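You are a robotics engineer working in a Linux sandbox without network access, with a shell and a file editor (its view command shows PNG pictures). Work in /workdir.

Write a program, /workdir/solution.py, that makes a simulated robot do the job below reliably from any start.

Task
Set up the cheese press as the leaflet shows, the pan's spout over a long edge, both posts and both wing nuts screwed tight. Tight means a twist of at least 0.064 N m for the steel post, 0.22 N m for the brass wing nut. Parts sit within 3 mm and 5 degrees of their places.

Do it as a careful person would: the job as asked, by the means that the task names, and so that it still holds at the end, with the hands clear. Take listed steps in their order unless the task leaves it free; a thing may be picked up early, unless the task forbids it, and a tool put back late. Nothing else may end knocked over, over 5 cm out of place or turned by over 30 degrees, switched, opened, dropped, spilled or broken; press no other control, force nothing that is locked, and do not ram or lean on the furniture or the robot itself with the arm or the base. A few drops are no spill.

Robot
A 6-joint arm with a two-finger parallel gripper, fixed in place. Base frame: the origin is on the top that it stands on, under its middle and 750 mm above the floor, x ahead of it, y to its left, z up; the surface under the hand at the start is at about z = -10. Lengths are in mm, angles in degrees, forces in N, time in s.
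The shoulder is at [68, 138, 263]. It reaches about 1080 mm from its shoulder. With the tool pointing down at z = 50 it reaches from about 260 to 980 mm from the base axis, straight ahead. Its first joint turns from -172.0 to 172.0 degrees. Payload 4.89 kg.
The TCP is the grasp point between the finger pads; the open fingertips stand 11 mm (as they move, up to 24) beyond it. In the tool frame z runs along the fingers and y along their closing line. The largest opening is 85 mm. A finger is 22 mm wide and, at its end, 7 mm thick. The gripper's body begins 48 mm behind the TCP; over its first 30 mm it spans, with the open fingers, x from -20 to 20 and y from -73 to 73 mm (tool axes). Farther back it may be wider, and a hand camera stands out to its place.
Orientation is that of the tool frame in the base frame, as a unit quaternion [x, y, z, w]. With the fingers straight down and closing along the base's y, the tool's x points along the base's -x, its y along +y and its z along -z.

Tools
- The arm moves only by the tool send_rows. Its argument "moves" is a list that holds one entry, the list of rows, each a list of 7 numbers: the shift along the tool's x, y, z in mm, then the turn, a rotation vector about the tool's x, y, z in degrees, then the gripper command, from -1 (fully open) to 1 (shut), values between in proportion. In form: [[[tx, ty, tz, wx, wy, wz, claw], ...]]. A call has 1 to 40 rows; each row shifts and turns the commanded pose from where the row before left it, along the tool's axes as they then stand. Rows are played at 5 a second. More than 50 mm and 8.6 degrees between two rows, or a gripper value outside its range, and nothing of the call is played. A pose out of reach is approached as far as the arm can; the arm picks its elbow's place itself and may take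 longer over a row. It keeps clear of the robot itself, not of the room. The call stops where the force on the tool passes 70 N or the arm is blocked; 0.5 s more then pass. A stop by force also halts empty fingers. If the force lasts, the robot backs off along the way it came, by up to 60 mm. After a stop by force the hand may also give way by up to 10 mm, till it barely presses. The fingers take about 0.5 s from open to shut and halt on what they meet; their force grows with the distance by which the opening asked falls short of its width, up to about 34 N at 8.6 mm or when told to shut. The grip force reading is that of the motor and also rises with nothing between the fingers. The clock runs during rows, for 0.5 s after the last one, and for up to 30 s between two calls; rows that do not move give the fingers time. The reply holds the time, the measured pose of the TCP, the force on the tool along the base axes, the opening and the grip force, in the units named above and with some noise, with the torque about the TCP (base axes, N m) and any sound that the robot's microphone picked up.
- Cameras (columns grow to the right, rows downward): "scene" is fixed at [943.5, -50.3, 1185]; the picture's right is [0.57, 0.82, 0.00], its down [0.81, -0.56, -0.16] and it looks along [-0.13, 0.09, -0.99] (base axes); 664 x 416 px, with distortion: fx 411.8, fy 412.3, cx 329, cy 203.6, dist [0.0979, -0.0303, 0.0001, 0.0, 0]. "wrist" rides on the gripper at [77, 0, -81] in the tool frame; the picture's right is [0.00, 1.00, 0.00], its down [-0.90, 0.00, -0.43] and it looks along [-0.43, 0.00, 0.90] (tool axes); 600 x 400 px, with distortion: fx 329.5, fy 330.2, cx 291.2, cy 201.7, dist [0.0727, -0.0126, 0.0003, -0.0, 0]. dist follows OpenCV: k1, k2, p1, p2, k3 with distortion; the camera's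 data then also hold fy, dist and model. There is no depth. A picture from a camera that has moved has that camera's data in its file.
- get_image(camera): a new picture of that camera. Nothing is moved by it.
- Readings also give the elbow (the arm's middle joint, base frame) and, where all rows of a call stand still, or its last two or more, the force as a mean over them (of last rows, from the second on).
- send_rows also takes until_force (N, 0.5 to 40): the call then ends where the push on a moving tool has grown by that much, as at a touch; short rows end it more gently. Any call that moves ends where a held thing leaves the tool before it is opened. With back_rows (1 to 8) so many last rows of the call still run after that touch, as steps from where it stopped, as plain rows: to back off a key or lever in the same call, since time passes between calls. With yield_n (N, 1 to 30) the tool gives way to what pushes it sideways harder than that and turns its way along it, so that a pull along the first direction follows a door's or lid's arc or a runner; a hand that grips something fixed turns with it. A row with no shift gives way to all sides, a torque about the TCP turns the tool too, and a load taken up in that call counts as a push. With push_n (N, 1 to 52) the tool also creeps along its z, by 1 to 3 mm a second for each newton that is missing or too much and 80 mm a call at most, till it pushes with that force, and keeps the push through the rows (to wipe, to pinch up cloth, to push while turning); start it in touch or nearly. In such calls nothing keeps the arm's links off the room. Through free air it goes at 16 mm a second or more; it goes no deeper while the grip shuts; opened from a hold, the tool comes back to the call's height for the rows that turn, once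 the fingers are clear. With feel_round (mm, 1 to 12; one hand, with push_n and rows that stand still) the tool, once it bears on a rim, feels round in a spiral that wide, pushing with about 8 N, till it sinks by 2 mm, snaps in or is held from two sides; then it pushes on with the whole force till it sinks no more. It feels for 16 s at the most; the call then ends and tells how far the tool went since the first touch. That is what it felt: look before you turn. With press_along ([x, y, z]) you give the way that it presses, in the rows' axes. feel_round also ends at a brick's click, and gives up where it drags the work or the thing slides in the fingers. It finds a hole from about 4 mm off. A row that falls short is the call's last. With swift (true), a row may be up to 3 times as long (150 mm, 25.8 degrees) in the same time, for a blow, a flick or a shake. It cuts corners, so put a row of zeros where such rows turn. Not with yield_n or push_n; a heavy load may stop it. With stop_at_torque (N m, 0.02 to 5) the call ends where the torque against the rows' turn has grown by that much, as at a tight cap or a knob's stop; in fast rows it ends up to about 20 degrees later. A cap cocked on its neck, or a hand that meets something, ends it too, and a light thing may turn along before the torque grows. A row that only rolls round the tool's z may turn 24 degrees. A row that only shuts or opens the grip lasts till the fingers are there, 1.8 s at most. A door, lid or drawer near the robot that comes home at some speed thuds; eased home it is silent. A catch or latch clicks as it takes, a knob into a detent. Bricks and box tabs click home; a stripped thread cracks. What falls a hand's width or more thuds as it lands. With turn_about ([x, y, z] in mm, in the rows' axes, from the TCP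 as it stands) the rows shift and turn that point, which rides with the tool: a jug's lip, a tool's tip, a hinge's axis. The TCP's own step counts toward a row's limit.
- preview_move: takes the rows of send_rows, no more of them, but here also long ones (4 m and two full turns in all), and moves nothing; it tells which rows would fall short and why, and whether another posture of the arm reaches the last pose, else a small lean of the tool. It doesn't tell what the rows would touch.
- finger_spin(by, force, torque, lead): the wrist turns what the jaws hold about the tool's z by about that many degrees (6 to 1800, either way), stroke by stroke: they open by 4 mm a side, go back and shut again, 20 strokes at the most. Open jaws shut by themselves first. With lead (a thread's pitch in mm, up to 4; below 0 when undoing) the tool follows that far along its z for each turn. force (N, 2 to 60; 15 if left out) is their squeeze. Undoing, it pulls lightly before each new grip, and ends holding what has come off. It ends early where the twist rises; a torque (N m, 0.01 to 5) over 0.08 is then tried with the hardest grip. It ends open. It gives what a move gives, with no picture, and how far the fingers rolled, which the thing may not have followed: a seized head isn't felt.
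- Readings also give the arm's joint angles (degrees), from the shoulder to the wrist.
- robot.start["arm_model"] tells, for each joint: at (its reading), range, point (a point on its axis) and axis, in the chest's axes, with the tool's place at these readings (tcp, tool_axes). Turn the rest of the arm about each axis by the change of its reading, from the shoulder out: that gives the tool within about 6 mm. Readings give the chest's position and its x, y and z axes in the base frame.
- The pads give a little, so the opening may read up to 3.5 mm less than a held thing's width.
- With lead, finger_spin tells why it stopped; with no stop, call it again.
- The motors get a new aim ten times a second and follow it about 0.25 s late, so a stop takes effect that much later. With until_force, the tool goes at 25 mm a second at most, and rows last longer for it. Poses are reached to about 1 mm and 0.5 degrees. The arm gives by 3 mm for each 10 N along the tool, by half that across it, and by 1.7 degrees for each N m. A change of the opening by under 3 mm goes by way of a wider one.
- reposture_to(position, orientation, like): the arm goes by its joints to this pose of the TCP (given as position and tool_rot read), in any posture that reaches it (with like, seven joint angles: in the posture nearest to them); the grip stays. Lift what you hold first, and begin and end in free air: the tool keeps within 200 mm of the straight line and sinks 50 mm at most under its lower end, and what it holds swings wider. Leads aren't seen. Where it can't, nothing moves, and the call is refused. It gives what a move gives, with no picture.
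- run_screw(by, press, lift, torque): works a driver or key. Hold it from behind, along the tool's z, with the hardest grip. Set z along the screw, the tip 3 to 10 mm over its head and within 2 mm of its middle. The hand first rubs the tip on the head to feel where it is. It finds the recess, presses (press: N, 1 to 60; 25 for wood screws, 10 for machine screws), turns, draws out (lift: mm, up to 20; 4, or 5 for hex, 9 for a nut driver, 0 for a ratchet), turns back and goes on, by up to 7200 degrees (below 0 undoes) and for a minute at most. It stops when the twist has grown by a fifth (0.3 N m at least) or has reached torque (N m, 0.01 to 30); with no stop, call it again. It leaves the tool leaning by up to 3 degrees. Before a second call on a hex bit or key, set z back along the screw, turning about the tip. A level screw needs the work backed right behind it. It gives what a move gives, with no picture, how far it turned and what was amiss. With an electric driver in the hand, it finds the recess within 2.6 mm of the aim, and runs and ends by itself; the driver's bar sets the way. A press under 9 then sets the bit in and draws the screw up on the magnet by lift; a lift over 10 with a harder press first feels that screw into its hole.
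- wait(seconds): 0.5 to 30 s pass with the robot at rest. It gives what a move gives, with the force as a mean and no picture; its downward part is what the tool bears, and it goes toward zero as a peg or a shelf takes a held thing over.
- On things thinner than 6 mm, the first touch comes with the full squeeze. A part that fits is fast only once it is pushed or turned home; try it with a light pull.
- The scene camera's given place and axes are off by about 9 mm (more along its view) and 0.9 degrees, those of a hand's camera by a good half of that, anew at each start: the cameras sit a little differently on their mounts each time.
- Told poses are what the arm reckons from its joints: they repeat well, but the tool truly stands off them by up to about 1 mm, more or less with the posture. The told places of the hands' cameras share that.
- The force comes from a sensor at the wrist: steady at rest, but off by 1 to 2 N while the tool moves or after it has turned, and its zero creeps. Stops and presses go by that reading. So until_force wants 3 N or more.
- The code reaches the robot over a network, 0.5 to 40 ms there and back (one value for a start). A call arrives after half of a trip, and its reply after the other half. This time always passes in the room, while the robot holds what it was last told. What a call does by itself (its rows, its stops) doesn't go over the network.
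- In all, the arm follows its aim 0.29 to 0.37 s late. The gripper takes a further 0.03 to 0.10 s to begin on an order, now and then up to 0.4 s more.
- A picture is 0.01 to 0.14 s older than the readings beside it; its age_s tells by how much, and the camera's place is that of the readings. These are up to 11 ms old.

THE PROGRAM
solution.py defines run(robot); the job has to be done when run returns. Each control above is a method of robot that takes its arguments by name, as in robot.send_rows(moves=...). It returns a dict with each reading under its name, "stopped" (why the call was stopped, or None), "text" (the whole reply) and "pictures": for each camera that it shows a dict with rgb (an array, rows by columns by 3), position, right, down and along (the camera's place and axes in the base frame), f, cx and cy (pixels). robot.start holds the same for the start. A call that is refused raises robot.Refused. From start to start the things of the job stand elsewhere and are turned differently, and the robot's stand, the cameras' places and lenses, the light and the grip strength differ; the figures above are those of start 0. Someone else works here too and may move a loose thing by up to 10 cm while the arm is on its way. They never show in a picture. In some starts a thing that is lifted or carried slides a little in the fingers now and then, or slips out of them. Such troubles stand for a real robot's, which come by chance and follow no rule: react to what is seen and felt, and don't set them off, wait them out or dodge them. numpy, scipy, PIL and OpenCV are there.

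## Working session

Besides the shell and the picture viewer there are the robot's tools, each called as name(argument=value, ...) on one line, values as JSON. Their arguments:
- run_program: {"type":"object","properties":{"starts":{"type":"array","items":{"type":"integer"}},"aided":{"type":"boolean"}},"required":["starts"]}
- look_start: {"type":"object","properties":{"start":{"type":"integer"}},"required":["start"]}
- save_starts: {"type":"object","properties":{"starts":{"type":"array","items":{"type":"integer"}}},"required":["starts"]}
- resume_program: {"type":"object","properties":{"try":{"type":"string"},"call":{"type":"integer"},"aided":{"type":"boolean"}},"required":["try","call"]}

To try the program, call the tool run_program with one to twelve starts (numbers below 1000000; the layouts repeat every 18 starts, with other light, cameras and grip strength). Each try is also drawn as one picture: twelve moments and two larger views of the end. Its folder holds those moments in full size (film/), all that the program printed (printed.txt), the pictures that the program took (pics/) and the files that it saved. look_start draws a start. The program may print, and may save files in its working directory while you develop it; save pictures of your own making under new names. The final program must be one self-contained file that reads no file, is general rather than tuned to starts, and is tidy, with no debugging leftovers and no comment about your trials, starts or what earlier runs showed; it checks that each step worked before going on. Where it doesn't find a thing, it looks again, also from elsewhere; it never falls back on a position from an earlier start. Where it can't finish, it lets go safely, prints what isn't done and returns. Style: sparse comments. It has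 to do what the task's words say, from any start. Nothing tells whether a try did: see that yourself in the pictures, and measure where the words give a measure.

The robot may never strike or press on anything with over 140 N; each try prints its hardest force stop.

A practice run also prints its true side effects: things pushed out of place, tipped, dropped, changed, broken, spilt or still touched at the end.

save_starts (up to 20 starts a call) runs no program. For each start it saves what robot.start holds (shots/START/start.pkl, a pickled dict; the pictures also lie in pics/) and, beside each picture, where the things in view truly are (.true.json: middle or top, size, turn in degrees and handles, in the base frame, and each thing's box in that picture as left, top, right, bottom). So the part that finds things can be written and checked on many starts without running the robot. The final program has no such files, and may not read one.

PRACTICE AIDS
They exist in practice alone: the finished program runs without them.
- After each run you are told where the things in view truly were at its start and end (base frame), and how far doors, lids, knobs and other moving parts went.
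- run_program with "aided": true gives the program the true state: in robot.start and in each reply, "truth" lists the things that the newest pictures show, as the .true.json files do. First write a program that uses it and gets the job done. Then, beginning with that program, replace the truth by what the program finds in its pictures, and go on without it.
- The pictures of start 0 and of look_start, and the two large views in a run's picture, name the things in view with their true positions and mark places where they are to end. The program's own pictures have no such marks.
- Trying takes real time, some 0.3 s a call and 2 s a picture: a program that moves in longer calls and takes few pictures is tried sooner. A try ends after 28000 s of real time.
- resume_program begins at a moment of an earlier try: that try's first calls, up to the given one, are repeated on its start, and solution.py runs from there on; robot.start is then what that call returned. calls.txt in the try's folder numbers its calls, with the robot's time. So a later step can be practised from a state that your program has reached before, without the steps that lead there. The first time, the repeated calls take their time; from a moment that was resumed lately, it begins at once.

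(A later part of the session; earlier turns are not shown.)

```bash
cd /workdir && cat src/e_bench.py
```

```text
# ---------------------------------------------------------------- where things are

# In the leaflet's order. period: of its looks about z; rests: heights over the table at which it may
# stand; clear: the least score of a sighting; seat, mouth: its underside over the bed when in place
# and where it can first catch; grip: the spot between the pads; low: the fingers' lowest point.
Part = namedtuple('Part', 'sides period rests clear seat mouth grip low width gape')
PARTS = {
    'post': Part((-1, 1), 0, (8, 0), 0.42, 5, 13, (0, 0, 168), 151, 9.5, 30),
    'pan': Part((0,), 360, (8, 0), 0.40, 0, 8, (0, 63.2, 14), 6.5, 4.5, 20),
    'mold': Part((0,), 0, (8, 0), 0.48, 4, 10, (0, 48.5, 63), 52, 4.2, 20),
    'follower': Part((0,), 0, (8, 0), 0.48, 46, 74, (0, 0, 25), 13, 25.8, 44),
    'pusher': Part((0,), 0, (8, 0), 0.50, 56, 80, (0, 0, 35), 22, 47.6, 66),
    'bar': Part((0,), 180, (16, 8, 0), 0.62, 101, 185, (-18, 0, 9), 1.5, 36, 50),
    'spring': Part((-1, 1), 0, (8, 0), 0.44, 117, 185, (0, 0, 19), 7, 20.2, 36),
    'yoke': Part((0,), 180, (16, 8, 0), 0.52, 149, 185, (-18, 0, 6), -4, 30, 46),
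    'washer': Part((-1, 1), 0, (15, 8, 0), 0.56, 161, 185, (0, 0, 2.5), -4.5, 25.8, 42),
    'nut': Part((-1, 1), 180, (8, 0), 0.48, 174.5, 185, (0, 0, 7), 1.5, 18.7, 36),
}
SEARCH_ORDER = 'pan', 'mold', 'follower', 'pusher', 'bar', 'yoke', 'washer', 'nut', 'post', 'spring'
BARS = 'bar', 'yoke'
# The tilts at which a part that has fallen may come to rest, other than upright.
FALLEN = {'post': (94,), 'pan': (25,), 'mold': (14,), 'follower': (20,), 'pusher': (20, 90), 'spring': (90,),
          'washer': (25,), 'nut': (30, 60, 90, 130)}
# Other grips, for a part that has fallen: the spot, the width and, unless it is round there, the closing line.
FLANKS = {'post': [((0, 0, 62), 9.5, None), ((0, 0, 82), 9.5, None)],
          'pusher': [((0, 0, 30), 47.6, None)],
          'spring': [((0, 0, 17), 20.2, None)],
          'nut': [((0, 0, 7), 18.7, Y), ((0, 0, 17.5), 45, X), ((17, 0, 15), 4, Y), ((-17, 0, 15), 4, Y)]}
GAZE = unit(np.array([0, -0.1, 1]))


class Thing:
    def __init__(self, kind, pose, astray=False):
        self.kind, self.pose, self.shape, self.part = kind, pose, SHAPES[kind], PARTS.get(kind)
        self.fitted, self.astray, self.lying = False, astray, tilt(pose) > 50

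    @property
    def skin(self):
        return apply(self.pose, self.shape.skin)

    @property
    def bottom(self):
        return self.skin[:, 2].min()

    @property
    def middle(self):
        return apply(self.pose, self.shape.middle)

    def near(self, other, gap=0.0):
        return norm(self.middle - other.middle) < self.shape.radius + other.shape.radius + gap

    def overlaps(self, other):
        def inside(a, b):
            local = apply(inverse(b.pose), a.middle)
            if b.part and not b.part.period:
                return norm(local[:2]) < b.shape.bounds.high[0] + 6 and -6 < local[2] < b.shape.height + 6
            return b.shape.bounds.distance(local) < 7
        return inside(self, other) or inside(other, self)


class Bench:
    """Keeps track of the things on the table and moves the hand among them."""

    def __init__(self, robot):
        self.arm = Arm(robot)
        self.kinematics = self.arm.kinematics
        self.things, self.bed, self.leaflet = [], None, None
        self.table, self.hints = 0.0, []
        self.load, self.held = None, None

    @property
    def ceiling(self):
        """How high things may stand that have not been found."""
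        tallest = max((SHAPES[kind].height for kind in self.missing()), default=0) if self.bed in self.things else 240
        return self.table + 30 + tallest

    def loose(self, kind):
        return [thing for thing in self.things if thing.kind == kind and not thing.fitted]

    def missing(self):
        return [kind for kind in SEARCH_ORDER if sum(t.kind == kind for t in self.things) < len(PARTS[kind].sides)]

    def cloud(self, *left_out):
        skins = [t.skin for t in self.things if t is not self.load and t not in left_out]
        return np.vstack([np.zeros((0, 3))] + skins)

    def neighbours(self, thing):
        return [(t.shape, t.pose) for t in self.things if t is not thing and t.part and t.near(thing, 40)]

    def go(self, goal, needed=True, ways=()):
        boxes = PALM + finger_boxes(self.arm.opening)
        if self.load:
            bounds = self.load.shape.bounds
            boxes = boxes + [Box(*zip(bounds.low - [3, 3, 14], bounds.high + 3), self.held)]
        for margin, step in [(14, 26 if self.load else 42), (7, 10)][:1 + needed]:
            way = self.arm.route(goal, boxes, self.cloud(), self.table + BOARD, margin, ways)
            if way:
                self.arm.follow(way, step, hold=1)
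                return True
        if needed:
            raise Trouble('there is no free way for the arm')
        return False

    def look(self, target, distance, yaws=None, pitch=15, bother=lambda eyes: 0):
        """A picture of the target from the free pose that comes nearest to what is asked."""
        now, ceiling, tools, costs = self.kinematics.unwound(self.arm.tool)[5], self.ceiling, [], []
        for yaw, tip, scale in product(range(0, 360, 15), range(-35, 46, 10), (1, 1.2, 1.5, 0.85)):
            tool = downward(yaw, tip)
            tool = nudged(tool, target - apply(tool @ MOUNT, GAZE * distance * scale))
            posture = self.kinematics.posture(tool)
            if posture and posture.bend > 22 and tool[2, 3] > ceiling + 30:
                askew = min(abs(wrap(yaw - wanted)) for wanted in yaws) if yaws else 0
                winding = abs(posture.azimuth - posture.roll - now)
                tools.append(tool)
                costs.append(askew / 2 + abs(tip - pitch) + winding / 15 + 70 * abs(scale - 1))
        costs = np.add(costs, bother((np.reshape(tools, (-1, 4, 4)) @ MOUNT)[:, :3, 3]))
        cloud, boxes = self.cloud(), PALM + finger_boxes(self.arm.opening)
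        free = (tools[i] for i in np.argsort(costs)
                if self.kinematics.clearance(tools[i], boxes, cloud, self.table) > 22)
        for tool in islice(free, 8):
            if self.go(tool, needed=False):
                return self.arm.wrist_view()
        raise Trouble('there is no place to look from')

    def views_of(self, targets, distance):
        for target in targets:
            with suppress(Trouble):
                yield self.look(target, distance), target

    def views_around(self, target, distance, count):
        """Pictures from different sides, with as little as may be in the way."""
        def bother(eyes):
            hidden = [sum(t.shape.hides(t.pose, eyes, target + 12 * way) for t in self.things) > 0 for way in SIDEWAYS]
            unlike = [norm(unit(eyes - target) - unit(view.eye - target)) for view in views]
            return 90 * np.mean(hidden, 0) + sum(200 * (1 - 2 * u).clip(0) for u in unlike)
        views = []
        with suppress(Trouble):
            while len(views) < count:
                views.append(self.look(target, distance, pitch=-5, bother=bother))
        return views

    def candidates(self, view, kind, centre, span, levels, yaws=None):
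        shape, period = SHAPES[kind], PARTS[kind].period
        if yaws is None or not period:
            yaws = np.arange(0, period or 1, np.clip(400 / shape.radius, 3, 15))
        stances = [[shift(z=level) @ turn(Z * yaw) for yaw in yaws] for level in levels]
        return [pose for same in stances for pose in search(view, shape, same, centre, span, 3 if span < 50 else 16)]

    def scan(self, view, centre, span, thorough=False):
        """Adds the missing parts that the picture shows."""
        for kind in self.missing():
            part, shape = PARTS[kind], SHAPES[kind]
            levels = [self.table + rest for rest in (part.rests if thorough else part.rests[:1])]
            sightings = [fit([view], shape, pose, spread=(5, 5, 0, 0, 0, 5 * bool(part.period)))
                         for pose in self.candidates(view, kind, centre, span, levels)]
            for sighting in sorted(sightings, key=lambda s: -s.score):
                thing = Thing(kind, sighting.pose)
                clear = sighting.score > part.clear + 0.04 and sighting.seen > (0.55 if kind == 'pan' else 0.75)
                new = kind in self.missing() and not any(thing.overlaps(other) for other in self.things)
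                if clear and new and (kind != 'pan' or self.aim_spout(thing, [view])):
                    self.things.append(thing)

    def aim_spout(self, pan, views):
        bearing = spout_bearing(views, pan.pose)
        if bearing is not None and abs(bearing) > 10:
            best = best_of(fit(views, pan.shape, pan.pose @ turn(Z * (bearing + extra)), spread=(2, 2, 0, 0, 0, 3))
                           for extra in (-6, -3, 0, 3, 6))
            if not pan.astray or best.score > judge(views, pan.shape, pan.pose).score - 0.03:
                pan.pose = best.pose
        return bearing is not None

    def leads(self, kind, view, centre, span):
        """Poses, at any height and tilt, in which the picture may show the part."""
        shape, part = SHAPES[kind], PARTS[kind]
        step = 90 if kind == 'pan' else np.clip(270 / shape.radius, 2.5, 15)
        count = 4 if span < 100 else 24 if len(part.sides) > 1 else 6
        for tip in (0, *FALLEN.get(kind, ())):
            yaws = np.arange(0, 360, step if tip > 45 else 30) if tip else np.arange(0, part.period or 1, step)
            tipped = turn(X * tip) @ shift(*-shape.middle)
            rise = self.table - apply(tipped, shape.skin)[:, 2].min()
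            highest = 40 if tip > 45 or kind == 'post' else 100 if tip else max(100, part.seat + 50)
            for level in rise + np.arange(BOARD, highest, np.clip(1300 / shape.radius, 18, 50)):
                if abs(level - centre[2]) < span + 5:
                    stances = [shift(z=level) @ turn(Z * yaw) @ tipped for yaw in yaws]
                    yield from search(view, shape, stances, centre, span, count)

    def weigh(self, kind, pose, views):
        """Judges a pose by the part's edges and, where these say too little, by its surface."""
        seen = judge(views, SHAPES[kind], pose, self.neighbours(Thing(kind, pose)))
        cue = np.mean([CUES[kind](view, pose) for view in views]) if kind in CUES else 0
        return seen._replace(score=seen.score * (seen.seen if kind == 'post' else 1) + 0.3 * cue)

    def resolve(self, kind, pose, views):
        """The fit with all six degrees free."""
        shape, spread = SHAPES[kind], (3, 3, 3, 4, 4, 4 * bool(PARTS[kind].period))
        others, frame = self.neighbours(Thing(kind, pose)), pose @ shift(*shape.middle)
        return self.weigh(kind, fit(views, shape, pose, others, spread, (6, 5, 4, 3, 3, 2, 2), frame).pose, views)

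    def polish(self, kind, best, views):
        """Jolts a sighting out of fits that are only nearly right."""
        middle = shift(*SHAPES[kind].middle)
        jolts = [shift(*axis * way) for axis in (X, Y, Z) for way in (-7, 7)]
        jolts += [turn(axis * angle) for axis in (X, Y) for angle in (-12, -5, 5, 12)]
        jolts += [turn(X * 180)] * int(tilt(best.pose) > 70)
        jolts += [turn(Z * yaw) @ turn(X * 90) for yaw in range(0, 180, 20) if kind == 'spring']
        for _ in range(4):
            starts = [best.pose @ middle @ jolt @ inverse(middle) for jolt in jolts]
            if kind == 'pan':
                starts.append(best_of(judge(views, SPOUT, best.pose @ turn(Z * spin)) for spin in range(360)).pose)
            better = self.ranked(kind, [self.resolve(kind, start, views) for start in starts if tilt(start) < 150], 0)
            if not better or better[0].score < best.score + 0.01:
                break
            best = better[0]
        return best

    def has_room(self, thing):
        """Whether the part could be there: over the table and not inside something known."""
        core = thing.skin + unit(thing.middle - thing.skin) * 1.5
        sunk = sum(other.shape.holds(other.pose, core) for other in self.things if other.near(thing))
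        return thing.bottom > self.table - 4 and np.mean(sunk > 0) < 0.2

    def ranked(self, kind, sightings, gap):
        """The sightings that can be true, best first, without those within the gap of a better one."""
        ends, kept = np.outer((0, 2), SHAPES[kind].middle), []
        for s in sorted(sightings, key=lambda s: -s.score):
            if (len(kept) < 20 and s.seen > 0.4 and self.has_room(Thing(kind, s.pose))
                    and all(norm(apply(s.pose, ends) - apply(k.pose, ends)).max() >= gap for k in kept)):
                kept.append(s)
        return kept

    def locate(self, kind, views, centre, span):
        """Sightings of a part that may lie anyhow, best first."""
        shape, found = SHAPES[kind], []
        for view, other in permutations(views[:2], 2):
            for pose in self.leads(kind, view, centre, span):
                ray = view.eye - apply(pose, shape.middle)
                pose = best_of(judge([other], shape, nudged(pose, ray * up / ray[2])) for up in range(-24, 29, 4)).pose
                found.append(self.weigh(kind, pose, views))
        return self.ranked(kind, [self.resolve(kind, s.pose, views) for s in self.ranked(kind, found, 0)], span / 9)

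    def examine(self, kind, spot):
        """Adds the part if close pictures from several sides show it near the spot."""
        shape = SHAPES[kind]
        views = self.views_around(spot, 170 + 1.3 * shape.radius, 3)
        found = [self.polish(kind, s, views) for s in self.locate(kind, views, spot, 30 + 0.4 * shape.radius)[:3]]
        for pose, score, _ in self.ranked(kind, found, 0)[:1]:
            if score > 0.42:
                self.things.append(Thing(kind, upright(pose) if tilt(pose) * shape.radius < 110 else pose, astray=True))

    def seek(self, targets):
        """Looks for missing parts that may lie anyhow: from afar for leads, then at each lead from close by."""
        examined = {kind: [] for kind in PARTS}
        for target in targets:
            views = self.views_around(target, 380, 2) if self.missing() else []
            for kind in self.missing():
                found = self.locate(kind, views, target, 200)
                spots = [apply(s.pose, SHAPES[kind].middle) for s in found if s.score > 0.24]
                for spot in [spot for spot in spots if all(norm(spot - old) > 15 for old in examined[kind])][:3]:
                    if kind in self.missing():
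                        examined[kind].append(spot)
                        self.examine(kind, spot)

    def pinpoint(self, thing, views):
        """Sharpens a loose part's pose from close pictures; forgets the part if they don't show it."""
        part, others, level = thing.part, self.neighbours(thing), thing.pose[2, 3]
        starts = [thing.pose]
        if not thing.astray:
            yaws = heading(thing.pose) + np.array([-1, 0, 1]) * 400 / thing.shape.radius
            levels = self.table + np.array(part.rests) if views[1:] else [level]
            starts += self.candidates(views[-1], thing.kind, thing.middle, 16, levels, yaws)
        turns, reaches = bool(part.period or thing.lying), (3, 3, 2, 2) if thing.astray else (7, 5, 4, 3, 3, 2, 2)
        found = [fit(views, thing.shape, pose, others, (5, 5, 0, 0, 0, 5 * turns), reaches) for pose in starts]
        best = max(found, key=lambda s: s.score + 0.03 * np.isclose(s.pose[2, 3], level))
        alone = [fit([view], thing.shape, best.pose, others, (2, 2, 1, 0, 0, 0), (7, 5, 4, 3, 2, 2)) for view in views]
        score = max(best.score, min((s.score for s in alone if s.seen > 0.4), default=0))
        if score < (0.22 if thing.astray else part.clear - 0.1):
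            self.forget(thing)
            raise Trouble('it is not where it was')
        thing.pose = best.pose
        if thing.kind == 'pan' and self.aim_spout(thing, views) and not np.allclose(thing.pose, best.pose):
            raise Trouble('its spout points another way')

    def forget(self, thing):
        self.things.remove(thing)
        below = np.array([*thing.middle[:2], self.table + 25])
        self.hints = [below, thing.middle + 30 * X] + [below + 130 * way for way in SIDEWAYS]

    def slabs(self, view, kind, yaws, centre, span):
        """Sightings of the bed or the leaflet, best first."""
        shape = SHAPES[kind]
        poses = search(view, shape, [shift(z=self.table) @ turn(Z * yaw) for yaw in yaws], centre, span, 12)
        found = [fit([view], shape, pose, (), (15, 15, 12, 0, 0, 5), (8, 6, 5, 4, 3, 2, 2)) for pose in poses]
        found = [s._replace(score=s.score * (1 + paleness(view, shape, s.pose)) / 2) for s in found if s.seen > 0.55]
        return sorted(found, key=lambda s: -s.score)

    def find_bed(self):
        def guesses():
            for _ in range(2):
                for sighting in self.slabs(self.arm.scene_view(), 'bed', range(0, 180, 3), 600 * X, 560)[:2]:
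                    yield sighting.pose[:3, 3]
            for reach, angle in product((700, 450), (0, 30, -30, 60, -60)):
                yield reach * np.array([cos(angle), sin(angle), 0])
        for view, target in self.views_of(guesses(), 450):
            for sighting in self.slabs(view, 'bed', range(0, 180, 3), target, 220)[:1]:
                if sighting.score > 0.5:
                    facing = sighting.pose[:3, 1] @ sighting.pose[:3, 3] > 0
                    return sighting.pose @ turn(Z * 180 * facing), view
        raise Trouble('the bed was not found')

    def find_leaflet(self):
        """Looks for the leaflet's stand on the robot's side of the bed, where the arm could meet it."""
        yaws = heading(self.bed.pose) + np.arange(-75, 76, 3)
        for along in (0, 220, -220):
            with suppress(Trouble):
                target = apply(self.bed.pose, [along, 320, 130])
                views = [self.look(target, 520, [heading(self.bed.pose) + 90], 10)]
                for sighting in self.slabs(views[0], 'leaflet', yaws, target, 300)[:1]:
                    if sighting.score > 0.42:
                        ray = apply(sighting.pose, SHAPES['leaflet'].middle) - views[0].eye
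                        pose = nudged(sighting.pose, ray * (self.table - sighting.pose[2, 3]) / ray[2])
                        self.leaflet = Thing('leaflet', pose)
                        self.things.append(self.leaflet)
                        return

    def measure_bed(self):
        """Finds the bed and, from pictures of it, the table's height and the hand camera's mount."""
        for _ in range(3):
            pose, view = self.find_bed()
            self.bed, self.table = Thing('bed', pose), pose[2, 3]
            if not self.leaflet:
                self.find_leaflet()
            across = heading(pose) - 90
            views = [view] + [self.look(self.bed.middle, 400, [across + yaw]) for yaw in (110, 0, -110)]
            calibrate_roughly(views)
            pose = calibrate(views, fit(views, self.bed.shape, pose, spread=(9, 9, 9, 0, 0, 3)).pose)
            if judge(views, self.bed.shape, pose).score > 0.45:
                self.bed.pose, self.table = pose, pose[2, 3]
                self.things.append(self.bed)
                return
        raise Trouble('the bed could not be measured')

    def spots(self):
        around = [(320, -30), (-330, -30), (400, 40), (-430, -30), (250, 80), (-250, 80), (0, 130), (0, -150),
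                  (600, 0), (-650, 0), (400, 280), (-400, 280)]
        return [apply(self.bed.pose, [x, y, 30]) for x, y in around]

    def survey(self, thorough=False):
        for view, target in self.views_of((spot for spot in self.spots() if self.missing()), 420):
            self.scan(view, target, 250, thorough)

    def find_missing(self):
        if self.missing():
            self.arm.grip(85)
        self.seek(self.hints)
        self.survey()
        self.survey(thorough=True)
        self.seek(self.spots())
        if self.missing():
            raise Lost('not found: ' + ', '.join(self.missing()))

    def track_bed(self, views):
        """Follows the bed, and all that is on it, if it has been moved; tells whether it has."""
        bed, others = self.bed, self.neighbours(self.bed)
        best = fit(views, bed.shape, bed.pose, others, (1, 1, 0, 0, 0, 0.5))
        if best.seen < 0.12:
            found = [fit(views, t.shape, t.pose, self.neighbours(t), [1] * 6) for t in self.things if t.fitted]
            if max((s.score for s in found if s.seen > 0.1), default=1) > 0.33:
                return False
            raise Trouble('the press is not where it was')
        if best.score < 0.45:
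            stances = [shift(z=self.table) @ turn(Z * (heading(bed.pose) + yaw)) for yaw in range(-45, 46, 3)]
            found = [fit(views, bed.shape, pose, others, (5, 5, 0, 0, 0, 3))
                     for pose in search(views[-1], bed.shape, stances, bed.middle, 130, 8)]
            best = best_of([best] + [s for s in found if s.score > best.score + 0.15 and s.seen > 0.2])
        if best.score < 0.25:
            raise Trouble('the bed is not where it was')
        corners = bed.shape.bounds.corners
        if norm(apply(best.pose, corners) - apply(bed.pose, corners)).max() < 1.3:
            return False
        self.move_press(best.pose)
        return True

    def move_press(self, pose):
        change = pose @ inverse(self.bed.pose)
        for thing in self.things:
            if thing.fitted or thing is self.bed:
                thing.pose = change @ thing.pose

    def track_load(self, view, trust):
        """Measures how the held part sits between the fingers, where it can slide and tip."""
        kind, shape, tool = self.load.kind, self.load.shape, view.carrier
        pivot = tool @ shift(*apply(self.held, self.load.part.grip))
        local = inverse(pivot) @ tool @ self.held

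        def tried(slide, tip, spread, reaches):
            start = nudged(pivot, -Z * slide) @ turn(Y * tip) @ local
            pose = fit([view], shape, start, (), spread, reaches, pivot).pose
            seen = judge([view], shape, pose, (), 0.2 if kind == 'post' else 1)
            return seen._replace(score=seen.score - min(0.1, 0.015 * norm(rotation_between(tool @ self.held, pose))))
        best = tried(0, 0, (0.2, 0.3, 0.2, 0.3, 0.1, 0.2), (4, 3, 2, 2))
        tips = range(-24, 25, 4) if kind in BARS else (0, -2, 2, -5, 5) if kind == 'post' else (0, -7, 7, -14, 14)
        slid = best_of(tried(slide, tip, (0.3, 0.3, 1, 0.3, 0.6 if tip else 0.1, 0.2), (8, 6, 4, 3, 2, 2))
                       for slide, tip in product(np.arange(-3, min(shape.height, 36), 2.5), tips))
        if slid.score > best.score + trust:
            best = slid
        if best.score < 0.2:
            raise Trouble('it is not held as expected')
        self.load.pose, self.held = best.pose, inverse(tool) @ best.pose
```

```bash
cd /workdir && cat src/f_job.py
```

```text
# ---------------------------------------------------------------- the job

Grip = namedtuple('Grip', 'cost hold part')
HOVER = 55.0
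POST_TWIST, POST_PITCH, POST_THREAD = 0.12, 1.25, 1490.0
NUT_TWIST, NUT_PITCH, NUT_SEAT, NUT_SLACK = 0.31, 1.5, 165.5, 0.7
PECKS = [(r * cos(a), r * sin(a)) for r, step in ((0, 360), (1.4, 60), (2.7, 30), (4, 20)) for a in range(0, 360, step)]


def screwed(nut, angle):
    return nudged(nut, -Z * NUT_PITCH * angle / 360, -Z * angle)


class Job(Bench):
    def __init__(self, robot):
        super().__init__(robot)
        self.fitted, self.misses = {}, []
        self.studs = {side: np.array([side * POST_SPAN, 0.0]) for side in (-1, 1)}
        self.rib_heading = self.origin = self.leaflet_home = None
        self.tight = False

    # -- planning

    def seat(self, kind, side):
        left, right = self.studs[-1], self.studs[1]
        if side:
            spot = shift(*self.studs[side])
        elif kind in BARS:
            spot = shift(*(left + right) / 2) @ turn(Z * atan(*(right - left)[::-1]))
        elif kind in ('mold', 'follower', 'pusher'):
            below = self.fitted[list(PARTS)[list(PARTS).index(kind) - 1], 0]
            spot = shift(*0.5 * apply(inverse(self.bed.pose), below.middle)[:2])
        else:
            spot = np.eye(4)
        return self.bed.pose @ spot @ shift(z=BED_TOP + PARTS[kind].seat)

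    def strain(self, tools, cloud, gape=None):
        """How awkward the poses are for the arm; infinite if it cannot take them freely."""
        gap = 30.0
        for tool in tools:
            gap = min(gap, self.kinematics.clearance(tool, PALM, cloud, self.table + BOARD))
            if gape and gap > 8:
                beside = cloud[cloud[:, 2] > lowest(tool, finger_boxes(gape)) + 0.5]
                gap = min(gap, self.kinematics.clearance(tool, finger_boxes(gape), beside, self.table) + 7.5)
            if gap <= (8 if gape else 5):
                return np.inf
        postures = [self.kinematics.posture(tool) for tool in tools]
        stretched = max(0, 32 - min(posture.bend for posture in postures))
        return max(0, (24 if gape else 12) - gap) + stretched / 2 + abs(postures[0].roll) / 60

    def best_spin(self, kind, side, held, cloud):
        """The turn about its axis in which a held part goes in most easily, and the strain of that."""
        part, options = PARTS[kind], []
        for spin in (0, 180) if kind in ('pan', *BARS) else range(0, 360, 30):
            tool = self.seat(kind, side) @ turn(Z * spin) @ inverse(held)
            strain = self.strain([tool, nudged(tool, Z * (part.mouth - part.seat + 25))], cloud)
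            options.append((strain + 4 * abs(tool[:3, 0] @ self.bed.pose[:3, 0]), spin))
        return min(options)

    def rated(self, thing, grip, cloud):
        tool = thing.pose @ grip.hold
        tried = sum((tool[:3, 1] @ miss[:3, 1]) ** 4 * (1 + (tool[:3, 2] @ miss[:3, 2]) ** 30)
                    for miss in self.misses if apart(tool, miss) < 25)
        strain = self.strain([tool, tool @ shift(z=-HOVER), nudged(tool, Z * 30)], cloud, grip.part.gape)
        return grip._replace(cost=grip.cost + strain + 20 * tried)

    def top_grips(self, thing):
        part = thing.part
        # On its rib a thin part leaves the fingertips room below it; after a miss they try without that.
        raised = (part.low < 0 and abs(thing.bottom - self.table - part.rests[0]) < 2
                  and not sum(apart(thing.pose, miss) < 50 for miss in self.misses) % 2)
        low = part.low if raised else max(part.low, 1.0)
        floor = thing.bottom + min(low, 1) - 0.7
        spins = (0, -14, 14, -63, 63, -117, 117) if thing.kind == 'pan' else range(0, 360, part.period or 15)
        if thing.kind == 'washer' and raised:
            spins = [self.rib_heading - heading(thing.pose) + a + b for a in (0, 180) for b in (-22, -11, 0, 11, 22)]
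        for pitch in range(-42, 64 if thing.astray else 43, 7):
            holds = [turn(Z * spin) @ pinch(part.grip, flip, pitch, part.width, part.grip[2] - low)
                     for spin, flip in product(spins, (0, 180) if part.grip[1] else (0,))]
            cost = abs(pitch) / 3 + 3 * bool(pitch)
            yield [Grip(cost + narrower, hold, part._replace(gape=part.gape - narrower))
                   for hold in holds if lowest(thing.pose @ hold, finger_boxes(part.width)) > floor
                   for narrower in ((0, 8) if thing.astray else (0,))]

    def side_grips(self, thing):
        """Grips from above that are slanting or sideways ones once the part is upright again."""
        floor = thing.bottom + 0.8
        for index, (spot, width, across) in enumerate(FLANKS.get(thing.kind, ())):
            if across is None and not thing.lying:
                continue
            part = thing.part._replace(grip=spot, width=width, gape=width + 11)
            line = unit(np.cross(Z, thing.pose[:3, 2]) if across is None else thing.pose[:3, :3] @ across)
            slope = atan(line[2], norm(line[:2]))
            bank = slope - np.clip(slope, -11, 11)
            frame = shift(*apply(thing.pose, spot)) @ turn(Z * atan(-line[0], line[1])) @ turn(X * bank)
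            for pitch, flip in product(range(-63, 64, 7), (0, 180)):
                options = []
                for aside, depth in product((0, -4.5, 4.5, -8, 8), (10, 6.5, 3.5)):
                    tool = frame @ downward(flip, pitch) @ shift(aside, 0, depth - fingertip(width))
                    hold, low = inverse(thing.pose) @ tool, lowest(tool, finger_boxes(width))
                    cost = (abs(pitch) ** 2 + lean(hold) ** 2) / 300 + 100 / min(depth, 11 - abs(aside)) + 4 * index
                    if low > floor:
                        options.append(Grip(cost + 8 * (low < self.table + BOARD), hold, part))
                yield options

    def grips(self, thing, cloud):
        """The best ways to take the part for each lean of the hand; a hold is the tool's pose in the part's frame."""
        groups = [] if thing.lying else list(self.top_grips(thing))
        groups += self.side_grips(thing) if thing.astray else []
        best = [min((self.rated(thing, grip, cloud) for grip in group), key=lambda grip: grip.cost)
                for group in groups if group]
        return [grip for grip in best if grip.cost < np.inf]

    def options(self, thing, side):
        """The grips, costed up to the seat; one in which the part cannot be fitted still serves to move it."""
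        cloud = self.cloud(thing)
        return [grip._replace(cost=grip.cost + min(self.best_spin(thing.kind, side, inverse(grip.hold), cloud)[0], 500))
                for grip in self.grips(thing, cloud)]

    def choose(self, kind, side):
        options = [(thing, grip) for thing in self.loose(kind) for grip in self.options(thing, side)]
        if not options:
            self.forget(self.loose(kind)[-1])
            raise Trouble('there is no way to grip it')
        return min(options, key=lambda option: option[1].cost)

    def better_place(self, side):
        """Where to lay the load down so that it can be taken in a better way."""
        was, places = Thing(self.load.kind, self.origin), []
        before_bed = apply(self.bed.pose, 140 * Y) - [*was.middle[:2], was.bottom]
        for way, yaw in product((before_bed, 0 * X), range(0, 360, 45)):
            change = shift(*was.middle + way) @ turn(Z * yaw) @ shift(*-was.middle)
            thing = Thing(was.kind, change @ was.pose, astray=True)
            cost = self.strain([thing.pose @ inverse(self.held)], self.cloud(), self.load.part.gape)
            if cost < np.inf and not self.hemmed_in(thing.pose):
                places += [(cost + grip.cost, thing.pose) for grip in self.options(thing, side)]
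        return min(places, key=lambda place: place[0], default=(0, self.origin))[1]

    def hemmed_in(self, pose):
        """How far the things close around the load, at that pose, rise above its underside."""
        body, cloud = apply(pose, self.load.shape.bounds.skin(5)), self.cloud()
        near = KDTree(body[:, :2]).query(cloud[:, :2])[0] < 12
        return np.max(cloud[near, 2] - body[:, 2].min(), initial=0)

    def low_ways(self, goal):
        """Ways on which the load is neither high up nor over the press for long: along the bed's front, up and in."""
        tool, bed = self.arm.tool, self.bed.pose
        here, there = (inverse(bed) @ pose @ self.held for pose in (tool, goal))
        if self.load.lying or self.load.kind in BARS or apart(here, there, 2) < 50:
            return
        loose = [t for kind in PARTS if kind != 'post' for t in self.loose(kind) if t is not self.load]
        tallest = max([28] + [t.skin[:, 2].max() - self.table for t in loose if apart(t.pose, tool, 2) < 330])
        for rise, end, out in product((16, 32, 60), (200, 260), (135, 165, 110)):
            foot = nudged(goal, bed[:3, 1] * out + Z * (tallest + rise - there[2, 3]))
            front = nudged(goal, bed[:3, 1] * out + Z * 15)
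            corner = nudged(foot, bed[:3, 0] * (np.clip(1.25 * here[0, 3], -end, end) - there[0, 3]))
            way = [self.arm.raised(tool, tool[2, 3] + max(tallest + rise - here[2, 3], 0), 0), corner, foot, front]
            yield [b for a, b in zip([tool, *way], way) if apart(a, b) > 8] + [goal]

    # -- the leaflet's stand

    def free_place_for_leaflet(self):
        """The nearest place at which the stand leaves the arm room to reach every part."""
        def beads(links):
            return np.array([[*(p + t * (q - p)), r] for p, q, r in links for t in np.linspace(0, 1, 14)])

        def postures(thing):
            grips = self.grips(thing, self.cloud(thing, self.leaflet))
            good = [grip for grip in grips if grip.cost < min(other.cost for other in grips) + 8]
            return [self.kinematics.posture(thing.pose @ grip.hold) for grip in good]

        choices = list(filter(None, (postures(thing) for thing in self.things if thing.part)))
        lookouts = [shift(*apply(self.bed.pose, [x, 0, 340])) @ downward(0) for x in (-380, 380)]
        azimuths = [p.azimuth for p in [*(c[0] for c in choices), *map(self.kinematics.posture, lookouts)] if p]
        sweep = [self.kinematics.shoulder(azimuth) for azimuth in np.arange(min(azimuths) - 10, max(azimuths) + 5, 3)]
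        reaches = [[beads(posture.links) for posture in choice] for choice in choices] + [[beads(sweep)]]
        options = []
        for x, y, yaw in product(range(-40, 41, 10), range(-40, 41, 10), range(-24, 25, 4)):
            if np.hypot(x, y) < 43:
                pose = nudged(self.leaflet.pose, [x, y, 0], Z * yaw)
                card, back = self.leaflet.shape.solids[0], inverse(pose)
                gap = min(max((card.distance(apply(back, b[:, :3])) - b[:, 3]).min() for b in ways) for ways in reaches)
                bother = np.hypot(x, y) / 10 + abs(yaw) / 5 + 15 * any((x, y, yaw))
                options.append((max(0, 30 - gap) + bother, pose))
        return min(options, key=lambda option: option[0])[1]

    def move_leaflet(self, goal):
        arm, leaflet = self.arm, self.leaflet
        arm.grip(85)
        views = [self.look(apply(leaflet.pose, 150 * Z), 480, [heading(leaflet.pose) + yaw], 10) for yaw in (30, 90)]
        found = self.slabs(views[-1], 'leaflet', heading(leaflet.pose) + np.arange(-30, 31, 3), leaflet.middle, 120)
        best = best_of(fit(views, leaflet.shape, nudged(pose, Z * (self.table - pose[2, 3])), spread=(9, 9, 0, 0, 0, 3))
                       for pose in [leaflet.pose] + [s.pose for s in found[:3]])
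        if best.score < 0.45:
            raise Trouble('the leaflet is not where it was')
        leaflet.pose = best.pose
        holds = [CARD @ shift(y=306 + fingertip(3) - 30) @ turn(X * 90) @ turn(Z * flip) for flip in (0, 180)]
        hold = min(holds, key=lambda h: self.strain([leaflet.pose @ h, goal @ h], self.cloud(leaflet)))
        arm.grip(50)
        self.go(leaflet.pose @ hold @ shift(z=-HOVER))
        try:
            if arm.probe(leaflet.pose @ hold, 6, 5):
                raise Trouble('the fingers met the leaflet')
            if not arm.take(3):
                raise Trouble('the fingers missed the leaflet')
            arm.follow([nudged(arm.tool, Z * 9), nudged(goal @ hold, Z * 9)], 5, 2.5)
            leaflet.pose = goal
            arm.probe(goal @ hold, 5)
        finally:
            arm.grip(50)
            arm.follow([arm.tool @ shift(z=-HOVER)], 15)

    def make_room(self):
        goal = self.free_place_for_leaflet()
        if not np.allclose(goal, self.leaflet.pose):
            home = self.leaflet.pose
            with suppress(Lost):
                self.retry('moving the leaflet aside', lambda: self.move_leaflet(goal), 2)
                self.leaflet_home = home

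    # -- taking and fitting a part

    def pick(self, kind, side):
        arm = self.arm
        thing, (_, hold, part) = self.choose(kind, side)
        arm.grip(part.gape)
        yaw, views = self.kinematics.unwound(thing.pose @ hold)[5], []
        if not thing.astray:
            views.append(self.look(thing.middle, 170 + 1.3 * thing.shape.radius, [yaw - 90, yaw + 90], -5))
            self.pinpoint(thing, views)
        self.go(thing.pose @ hold @ shift(z=-HOVER))
        self.pinpoint(thing, views + [arm.wrist_view()])
        tool = thing.pose @ hold
        met = arm.probe(tool @ shift(z=-6), 7, 5) or (arm.probe(tool, 7, 3) and apart(arm.tool, tool) > 2)
        off = shift(*(inverse(arm.tool) @ tool)[:3, 3] * [1, 0, 1]) @ turn(Y * rotation_between(arm.tool, tool))
        if met or not arm.take(part.width):
            self.misses.append(tool)
            self.forget(thing)
            raise Trouble('the fingers met something' if met else 'the fingers did not close on it')
        self.load, self.held, thing.part = thing, off @ inverse(hold), part
        # A post that came off its peg can be set down again only on the flat bed.
        self.origin = self.bed.pose @ shift(z=BED_TOP) if kind == 'post' and not thing.astray else thing.pose
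        self.lift()

    def lift(self):
        tool = self.arm.tool
        rise = max(30, self.hemmed_in(tool @ self.held) + 20)
        goal = self.arm.raised(tool, tool[2, 3] + rise, 0) if rise > 30 else nudged(tool, Z * rise)
        if self.arm.probe(goal, 20, 5) and self.arm.probe(goal, 12, 5):
            raise Trouble('it is stuck')

    def height_over(self, seat):
        return (self.arm.tool @ self.held - seat)[2, 3]

    def lower(self, seat, height, force, step):
        """Shifts the load toward a height over its seat; tells whether it met something."""
        tool = self.arm.tool
        return self.arm.probe(nudged(tool, (seat - tool @ self.held)[:3, 3] + Z * height), force, step)

    def enter(self, seat):
        """From over its mouth, brings the load down to the seat; tells whether it got there."""
        part = self.load.part
        depth = part.mouth - part.seat
        # A push on one end would tip the bars, so springs and washers are let go just short of them.
        end = max(1.0, 1.5 - part.low) if self.load.kind in ('spring', 'washer') else -7.0
        for gap in (7, 4.5, 2):
            if self.height_over(seat) > depth + gap + 1 and self.lower(seat, depth + gap, 4, 2):
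                return False
        met = self.lower(seat, max(end, depth - 6), 3, 1)
        for force in (4, 6, 9):
            left = self.height_over(seat)
            if left > depth - 3 or left < (2 if met else end + 1):
                break
            if left > 16:
                self.lower(seat, max(end, 0) + 5, force, 4)
            met = self.lower(seat, end, force, 1)
        return (met or end > 0) and self.height_over(seat) < min(max(end, 0) + 4, depth - 3)

    def place(self, side):
        arm, kind, part = self.arm, self.load.kind, self.load.part
        depth = part.mouth - part.seat
        strain, spin = self.best_spin(kind, side, self.held, self.cloud())
        if strain == np.inf:
            self.origin = self.better_place(side)
            raise Trouble('it has to be taken in another way')

        def over(gap):
            return nudged(self.seat(kind, side) @ turn(Z * spin) @ inverse(self.held), Z * (depth + gap))

        def sight(trust):
            view = arm.wrist_view()
            self.track_load(view, trust)
            return self.track_bed([view])
        for _ in range(3):
            self.go(over(30), ways=self.low_ways(over(30)))
            if not sight(0.06):
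                break
        for count in (1, 7, 19, 37) if side or kind in BARS else (1, 7):
            arm.probe(over(10), 5, 5)
            heights = []
            for x, y in PECKS[:count]:
                seat = self.seat(kind, side) @ shift(x, y)
                if self.enter(seat):
                    return
                heights.append(self.height_over(seat))
                arm.follow([nudged(arm.tool, Z * (max(depth - heights[-1], 0) + 4))], 5)
            if min(heights) > depth + 2:
                self.held = inverse(arm.tool) @ nudged(arm.tool @ self.held, Z * (depth - min(heights)))
            arm.follow([over(18)], 6, hold=1)
            sight(0.01)
        raise Trouble('it would not go in')

    def release(self):
        self.things.remove(self.load)
        self.things.append(Thing(self.load.kind, upright(self.arm.tool @ self.held)))
        width, self.load = self.load.part.width, None
        self.arm.grip(width + 10)
        return self.things[-1]

    def withdraw(self):
        """Straight up, until the fingers are above what stands between them."""
        tool = self.arm.tool
        near = [p[2] for p in self.cloud() if abs(p[0] - tool[0, 3]) < 40 and abs(p[1] - tool[1, 3]) < 40]
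        level = max([self.ceiling, *near]) + 50
        if level > tool[2, 3] + 1:
            self.arm.follow([self.arm.raised(tool, level, 0)], 15)

    def sits(self, thing, side, sunk=0.0):
        seat = self.seat(thing.kind, side) @ shift(z=-sunk)
        askew = abs(wrap(heading(thing.pose) - heading(seat), 180)) if thing.kind in ('pan', *BARS) else 0
        placed = apart(thing.pose, seat, 2) < 2.8 and abs((thing.pose - seat)[2, 3]) < 3.5
        return placed and max(askew, tilt(thing.pose)) < 4

    def close_views(self, thing):
        across = heading(self.bed.pose) - 90
        self.withdraw()
        self.arm.grip(85)
        views = [self.look(thing.middle, 190 + 1.2 * thing.shape.radius, [across + yaw], -5) for yaw in (-40, 40)]
        self.track_bed(views)
        return views

    def inspect(self, thing, side, sunk=0.0):
        """Tells from pictures from two sides whether the part sits in its place, screwed down by sunk."""
        views = self.close_views(thing)
        start = shift(*self.seat(thing.kind, side)[:3, 3] - Z * sunk) @ turn(Z * heading(thing.pose))
        seen = fit(views, thing.shape, start, self.neighbours(thing), (2, 2, 2, 0, 0, 3 * bool(thing.part.period)))
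        good = seen.score > 0.6 * thing.part.clear and self.sits(Thing(thing.kind, seen.pose), side, sunk)
        if good and thing.kind == 'pan':
            good = abs(spout_bearing(views, seen.pose) or 0) < 10
        if good:
            thing.pose = nudged(seen.pose, Z * (start - seen.pose)[2, 3])
        return good

    def install(self, kind, side):
        self.find_missing()
        landed = [thing for thing in self.loose(kind) if self.sits(thing, side, 2.5 * (kind == 'post'))]
        if not landed:
            self.pick(kind, side)
            self.place(side)
        thing = landed[0] if landed else self.release()
        try:
            if kind == 'post':
                self.screw_post(thing, side)
                if self.inspect(thing, side, thing.part.seat):
                    self.studs[side] = apply(inverse(self.bed.pose), thing.middle)[:2]
            elif not landed and not self.inspect(thing, side):
                raise Trouble('it does not sit in its place')
        except Trouble:
            self.forget(thing)
            raise
        thing.fitted, self.fitted[kind, side] = True, thing

    # -- screwing

    def wrench_foot(self, post):
        """Twists the post by its thick foot, on which the fingers slip less; tells whether it is tight."""
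        arm, cloud = self.arm, self.cloud()
        foot = shift(*post.pose[:3, 3] + Z * 21)
        tools = [foot @ downward(yaw, -38) @ shift(z=12 - fingertip(20)) for yaw in range(0, 360, 15)]
        tool = min(tools, key=lambda t: self.strain([t, nudged(t, 0 * Z, Z * -36), nudged(t, Z * 200)], cloud, 40))
        arm.grip(40)
        self.withdraw()
        self.go(nudged(tool, Z * 200))
        if arm.probe(tool, 7, 5):
            raise Trouble('the fingers met something')
        arm.settle(tool)
        return arm.holds_twist(POST_TWIST, post.pose[:3, 3])

    def screw_post(self, post, side):
        arm, angle = self.arm, POST_THREAD
        for _ in range(3):
            post.pose = self.seat('post', side) @ shift(z=-post.part.seat)
            axis = apply(post.pose, Z * (post.part.low + 3 + fingertip(post.part.width)))
            tool = shift(*axis) @ downward(self.kinematics.unwound(arm.tool)[5])
            if apart(arm.tool, tool) > 50 or lean(arm.tool) > 50:
                self.withdraw()
                arm.grip(30)
                self.go(nudged(tool, Z * HOVER))
            arm.follow([tool], 5, 3)
            arm.settle(tool)
            while angle > 5:
                arm.roll(-angle - 50, 23)
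                if not arm.take(post.part.width):
                    raise Trouble('the fingers did not close on it')
                angle -= arm.roll(angle, 20, POST_PITCH)
                arm.grip(22)
            if self.wrench_foot(post):
                return
            angle = 600
        raise Trouble('it did not screw tight')

    def aim_wings(self, nut, view):
        """Reads from a picture how far the nut has turned, since the fingers slip on its hub."""
        best = best_of(fit([view], nut.shape, nut.pose @ turn(Z * spin), self.neighbours(nut), (1, 1, 1, 0, 0, 5))
                       for spin in range(-90, 90, 10))
        if best.score > 0.25:
            nut.pose = screwed(nut.pose, wrap(heading(nut.pose) - heading(best.pose), 180))

    def nut_height(self, side):
        return self.fitted['nut', side].pose[2, 3] - self.table - BED_TOP - NUT_SEAT

    def on_hub(self, side):
        """The pose in which the fingers take the nut's hub with room to turn it."""
        nut = self.fitted['nut', side]
        hub = shift(*self.seat('nut', side)[:2, 3], nut.pose[2, 3] + 2.5 + fingertip(nut.part.width))
        tools = [hub @ downward(heading(nut.pose) + flip) for flip in (0, 180)]
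        return min(tools, key=lambda tool: abs(self.kinematics.posture(tool).roll + 75))

    def reach_nut(self, side):
        arm, nut = self.arm, self.fitted['nut', side]
        arm.grip(58)
        self.go(nudged(self.on_hub(side), Z * 45))
        view = arm.wrist_view()
        self.track_bed([view])
        self.aim_wings(nut, view)
        self.go(nudged(self.on_hub(side), Z * 40))
        if arm.probe(self.on_hub(side), 7, 5):
            raise Trouble('the fingers met something')
        arm.settle(self.on_hub(side))

    def stroke_nut(self, side, tighten):
        """Gives the nut up to half a turn; tells whether it is now tight or, if not to be tightened, nearly down."""
        arm, nut, tool, height = self.arm, self.fitted['nut', side], self.on_hub(side), self.nut_height(side)
        arm.roll(self.kinematics.posture(tool).roll - self.kinematics.posture(arm.tool).roll, 23)
        if apart(arm.tool, tool) > 1.3:
            arm.settle(tool)
        idle = arm.idle_twist() if tighten else 0.0
        # With a light squeeze the wings can spread the fingers, which softens the stop.
        arm.grip(nut.part.width - 2.5)
        if abs(arm.opening - nut.part.width) > 1.4:
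            raise Trouble('the fingers did not close on the nut')
        if tighten:
            turned, tight = arm.turn_until(NUT_TWIST, idle, 180, NUT_PITCH)
        else:
            angle = np.clip((height - 0.3) / NUT_PITCH * 360, 60, 180)
            turned, tight = arm.roll(angle, 22.5 if height > 2 else 10, NUT_PITCH, stop_at_torque=0.4), False
        nut.pose = screwed(nut.pose, turned)
        arm.grip(58)
        self.aim_wings(nut, arm.wrist_view())
        return tight if tighten else self.nut_height(side) < NUT_SLACK

    def screw_nut(self, side, tighten):
        self.reach_nut(side)
        for _ in range(8 if tighten else 24):
            if self.stroke_nut(side, tighten):
                self.withdraw()
                return
            if self.nut_height(side) < -2.5:
                break
        raise Trouble('a nut does not come tight' if tighten else 'a nut does not run down')

    def gauge_nut(self, side):
        """Checks the nut's reckoned height against pictures from two sides, and tells it."""
        nut, views = self.fitted['nut', side], self.close_views(self.fitted['nut', side])
        seat = self.seat('nut', side)
        starts = [nudged(seat, -Z * sunk, Z * spin) for sunk, spin in product((0, 3, 6, 9), range(0, 180, 12))]
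        best = best_of(fit(views, nut.shape, start, self.neighbours(nut), (1, 1, 2, 0, 0, 5)) for start in starts)
        if best.score < 0.3:
            raise Trouble('a nut is not seen on its post')
        if apart(best.pose, nut.pose) > 2.2:
            nut.pose = best.pose
        return self.nut_height(side)

    def tighten_nuts(self):
        """Both nuts are run down before either is tightened, so that the bars stay level."""
        for side in (-1, 1):
            if self.nut_height(side) > NUT_SLACK:
                self.screw_nut(side, tighten=False)
            if self.gauge_nut(side) > 2:
                raise Trouble('a nut has not run down')
        for side in (1, -1, 1):
            self.screw_nut(side, tighten=True)
        if max(abs(self.gauge_nut(side)) for side in (1, -1)) > 2.5:
            raise Trouble('a nut is not down on its washer')
        self.tight = True

    # -- the whole

    def put_back(self):
        """Sets the load down where it came from or, failing that, on what is under it."""
        with suppress(Trouble):
            self.lift()
            self.go(nudged(self.origin @ inverse(self.held), Z * (self.hemmed_in(self.origin) + 30)))
        if self.arm.held_width:
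            self.arm.probe(nudged(self.arm.tool, Z * (self.table - self.arm.tool[2, 3])), 4, 2)

    def let_go(self):
        """Leaves the hand empty and clear of things."""
        if self.load:
            if self.arm.held_width:
                with suppress(Trouble):
                    self.put_back()
            self.forget(self.release())
        self.arm.grip(min(85, max(self.arm.width, self.arm.opening + 10 * (self.arm.opening > self.arm.width + 1))))
        self.withdraw()

    def retry(self, name, step, tries):
        for _ in range(tries):
            try:
                return step()
            except Trouble as trouble:
                print(f'{name}: {trouble}')
            with suppress(Trouble):
                self.let_go()
                self.track_bed([self.look(self.bed.middle, 450)])
        raise Lost(f'{name} failed')

    def assemble(self):
        self.arm.follow([self.arm.raised(self.arm.tool, max(self.arm.tool[2, 3], 340), 0)], hold=1)
        calibrate_roughly([self.arm.wrist_view()])
        self.measure_bed()
        self.survey()
        self.rib_heading = heading([*self.loose('bar'), *self.loose('yoke'), self.bed][0].pose)
        if self.leaflet:
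            self.make_room()
        for kind, part in PARTS.items():
            for side in part.sides:
                self.retry(f'fitting the {kind}', lambda: self.install(kind, side), 8)
        self.retry('tightening the nuts', self.tighten_nuts, 3)
        if self.leaflet_home is not None:
            self.retry('putting the leaflet back', lambda: self.move_leaflet(self.leaflet_home), 2)
        self.arm.grip(85)
        self.look(self.bed.middle, 480)

    def undone(self):
        parts = [kind for kind, part in PARTS.items() for side in part.sides if (kind, side) not in self.fitted]
        return parts + ['tightening the nuts'] * (not self.tight)


def run(robot):
    job = Job(robot)
    try:
        job.assemble()
    except (Trouble, Lost, robot.Refused) as trouble:
        print(f'Stopped: {trouble}')
        with suppress(Trouble, robot.Refused):
            job.let_go()
    print('Not done: ' + ', '.join(job.undone()) if job.undone() else 'The press is set up and tight.')
```

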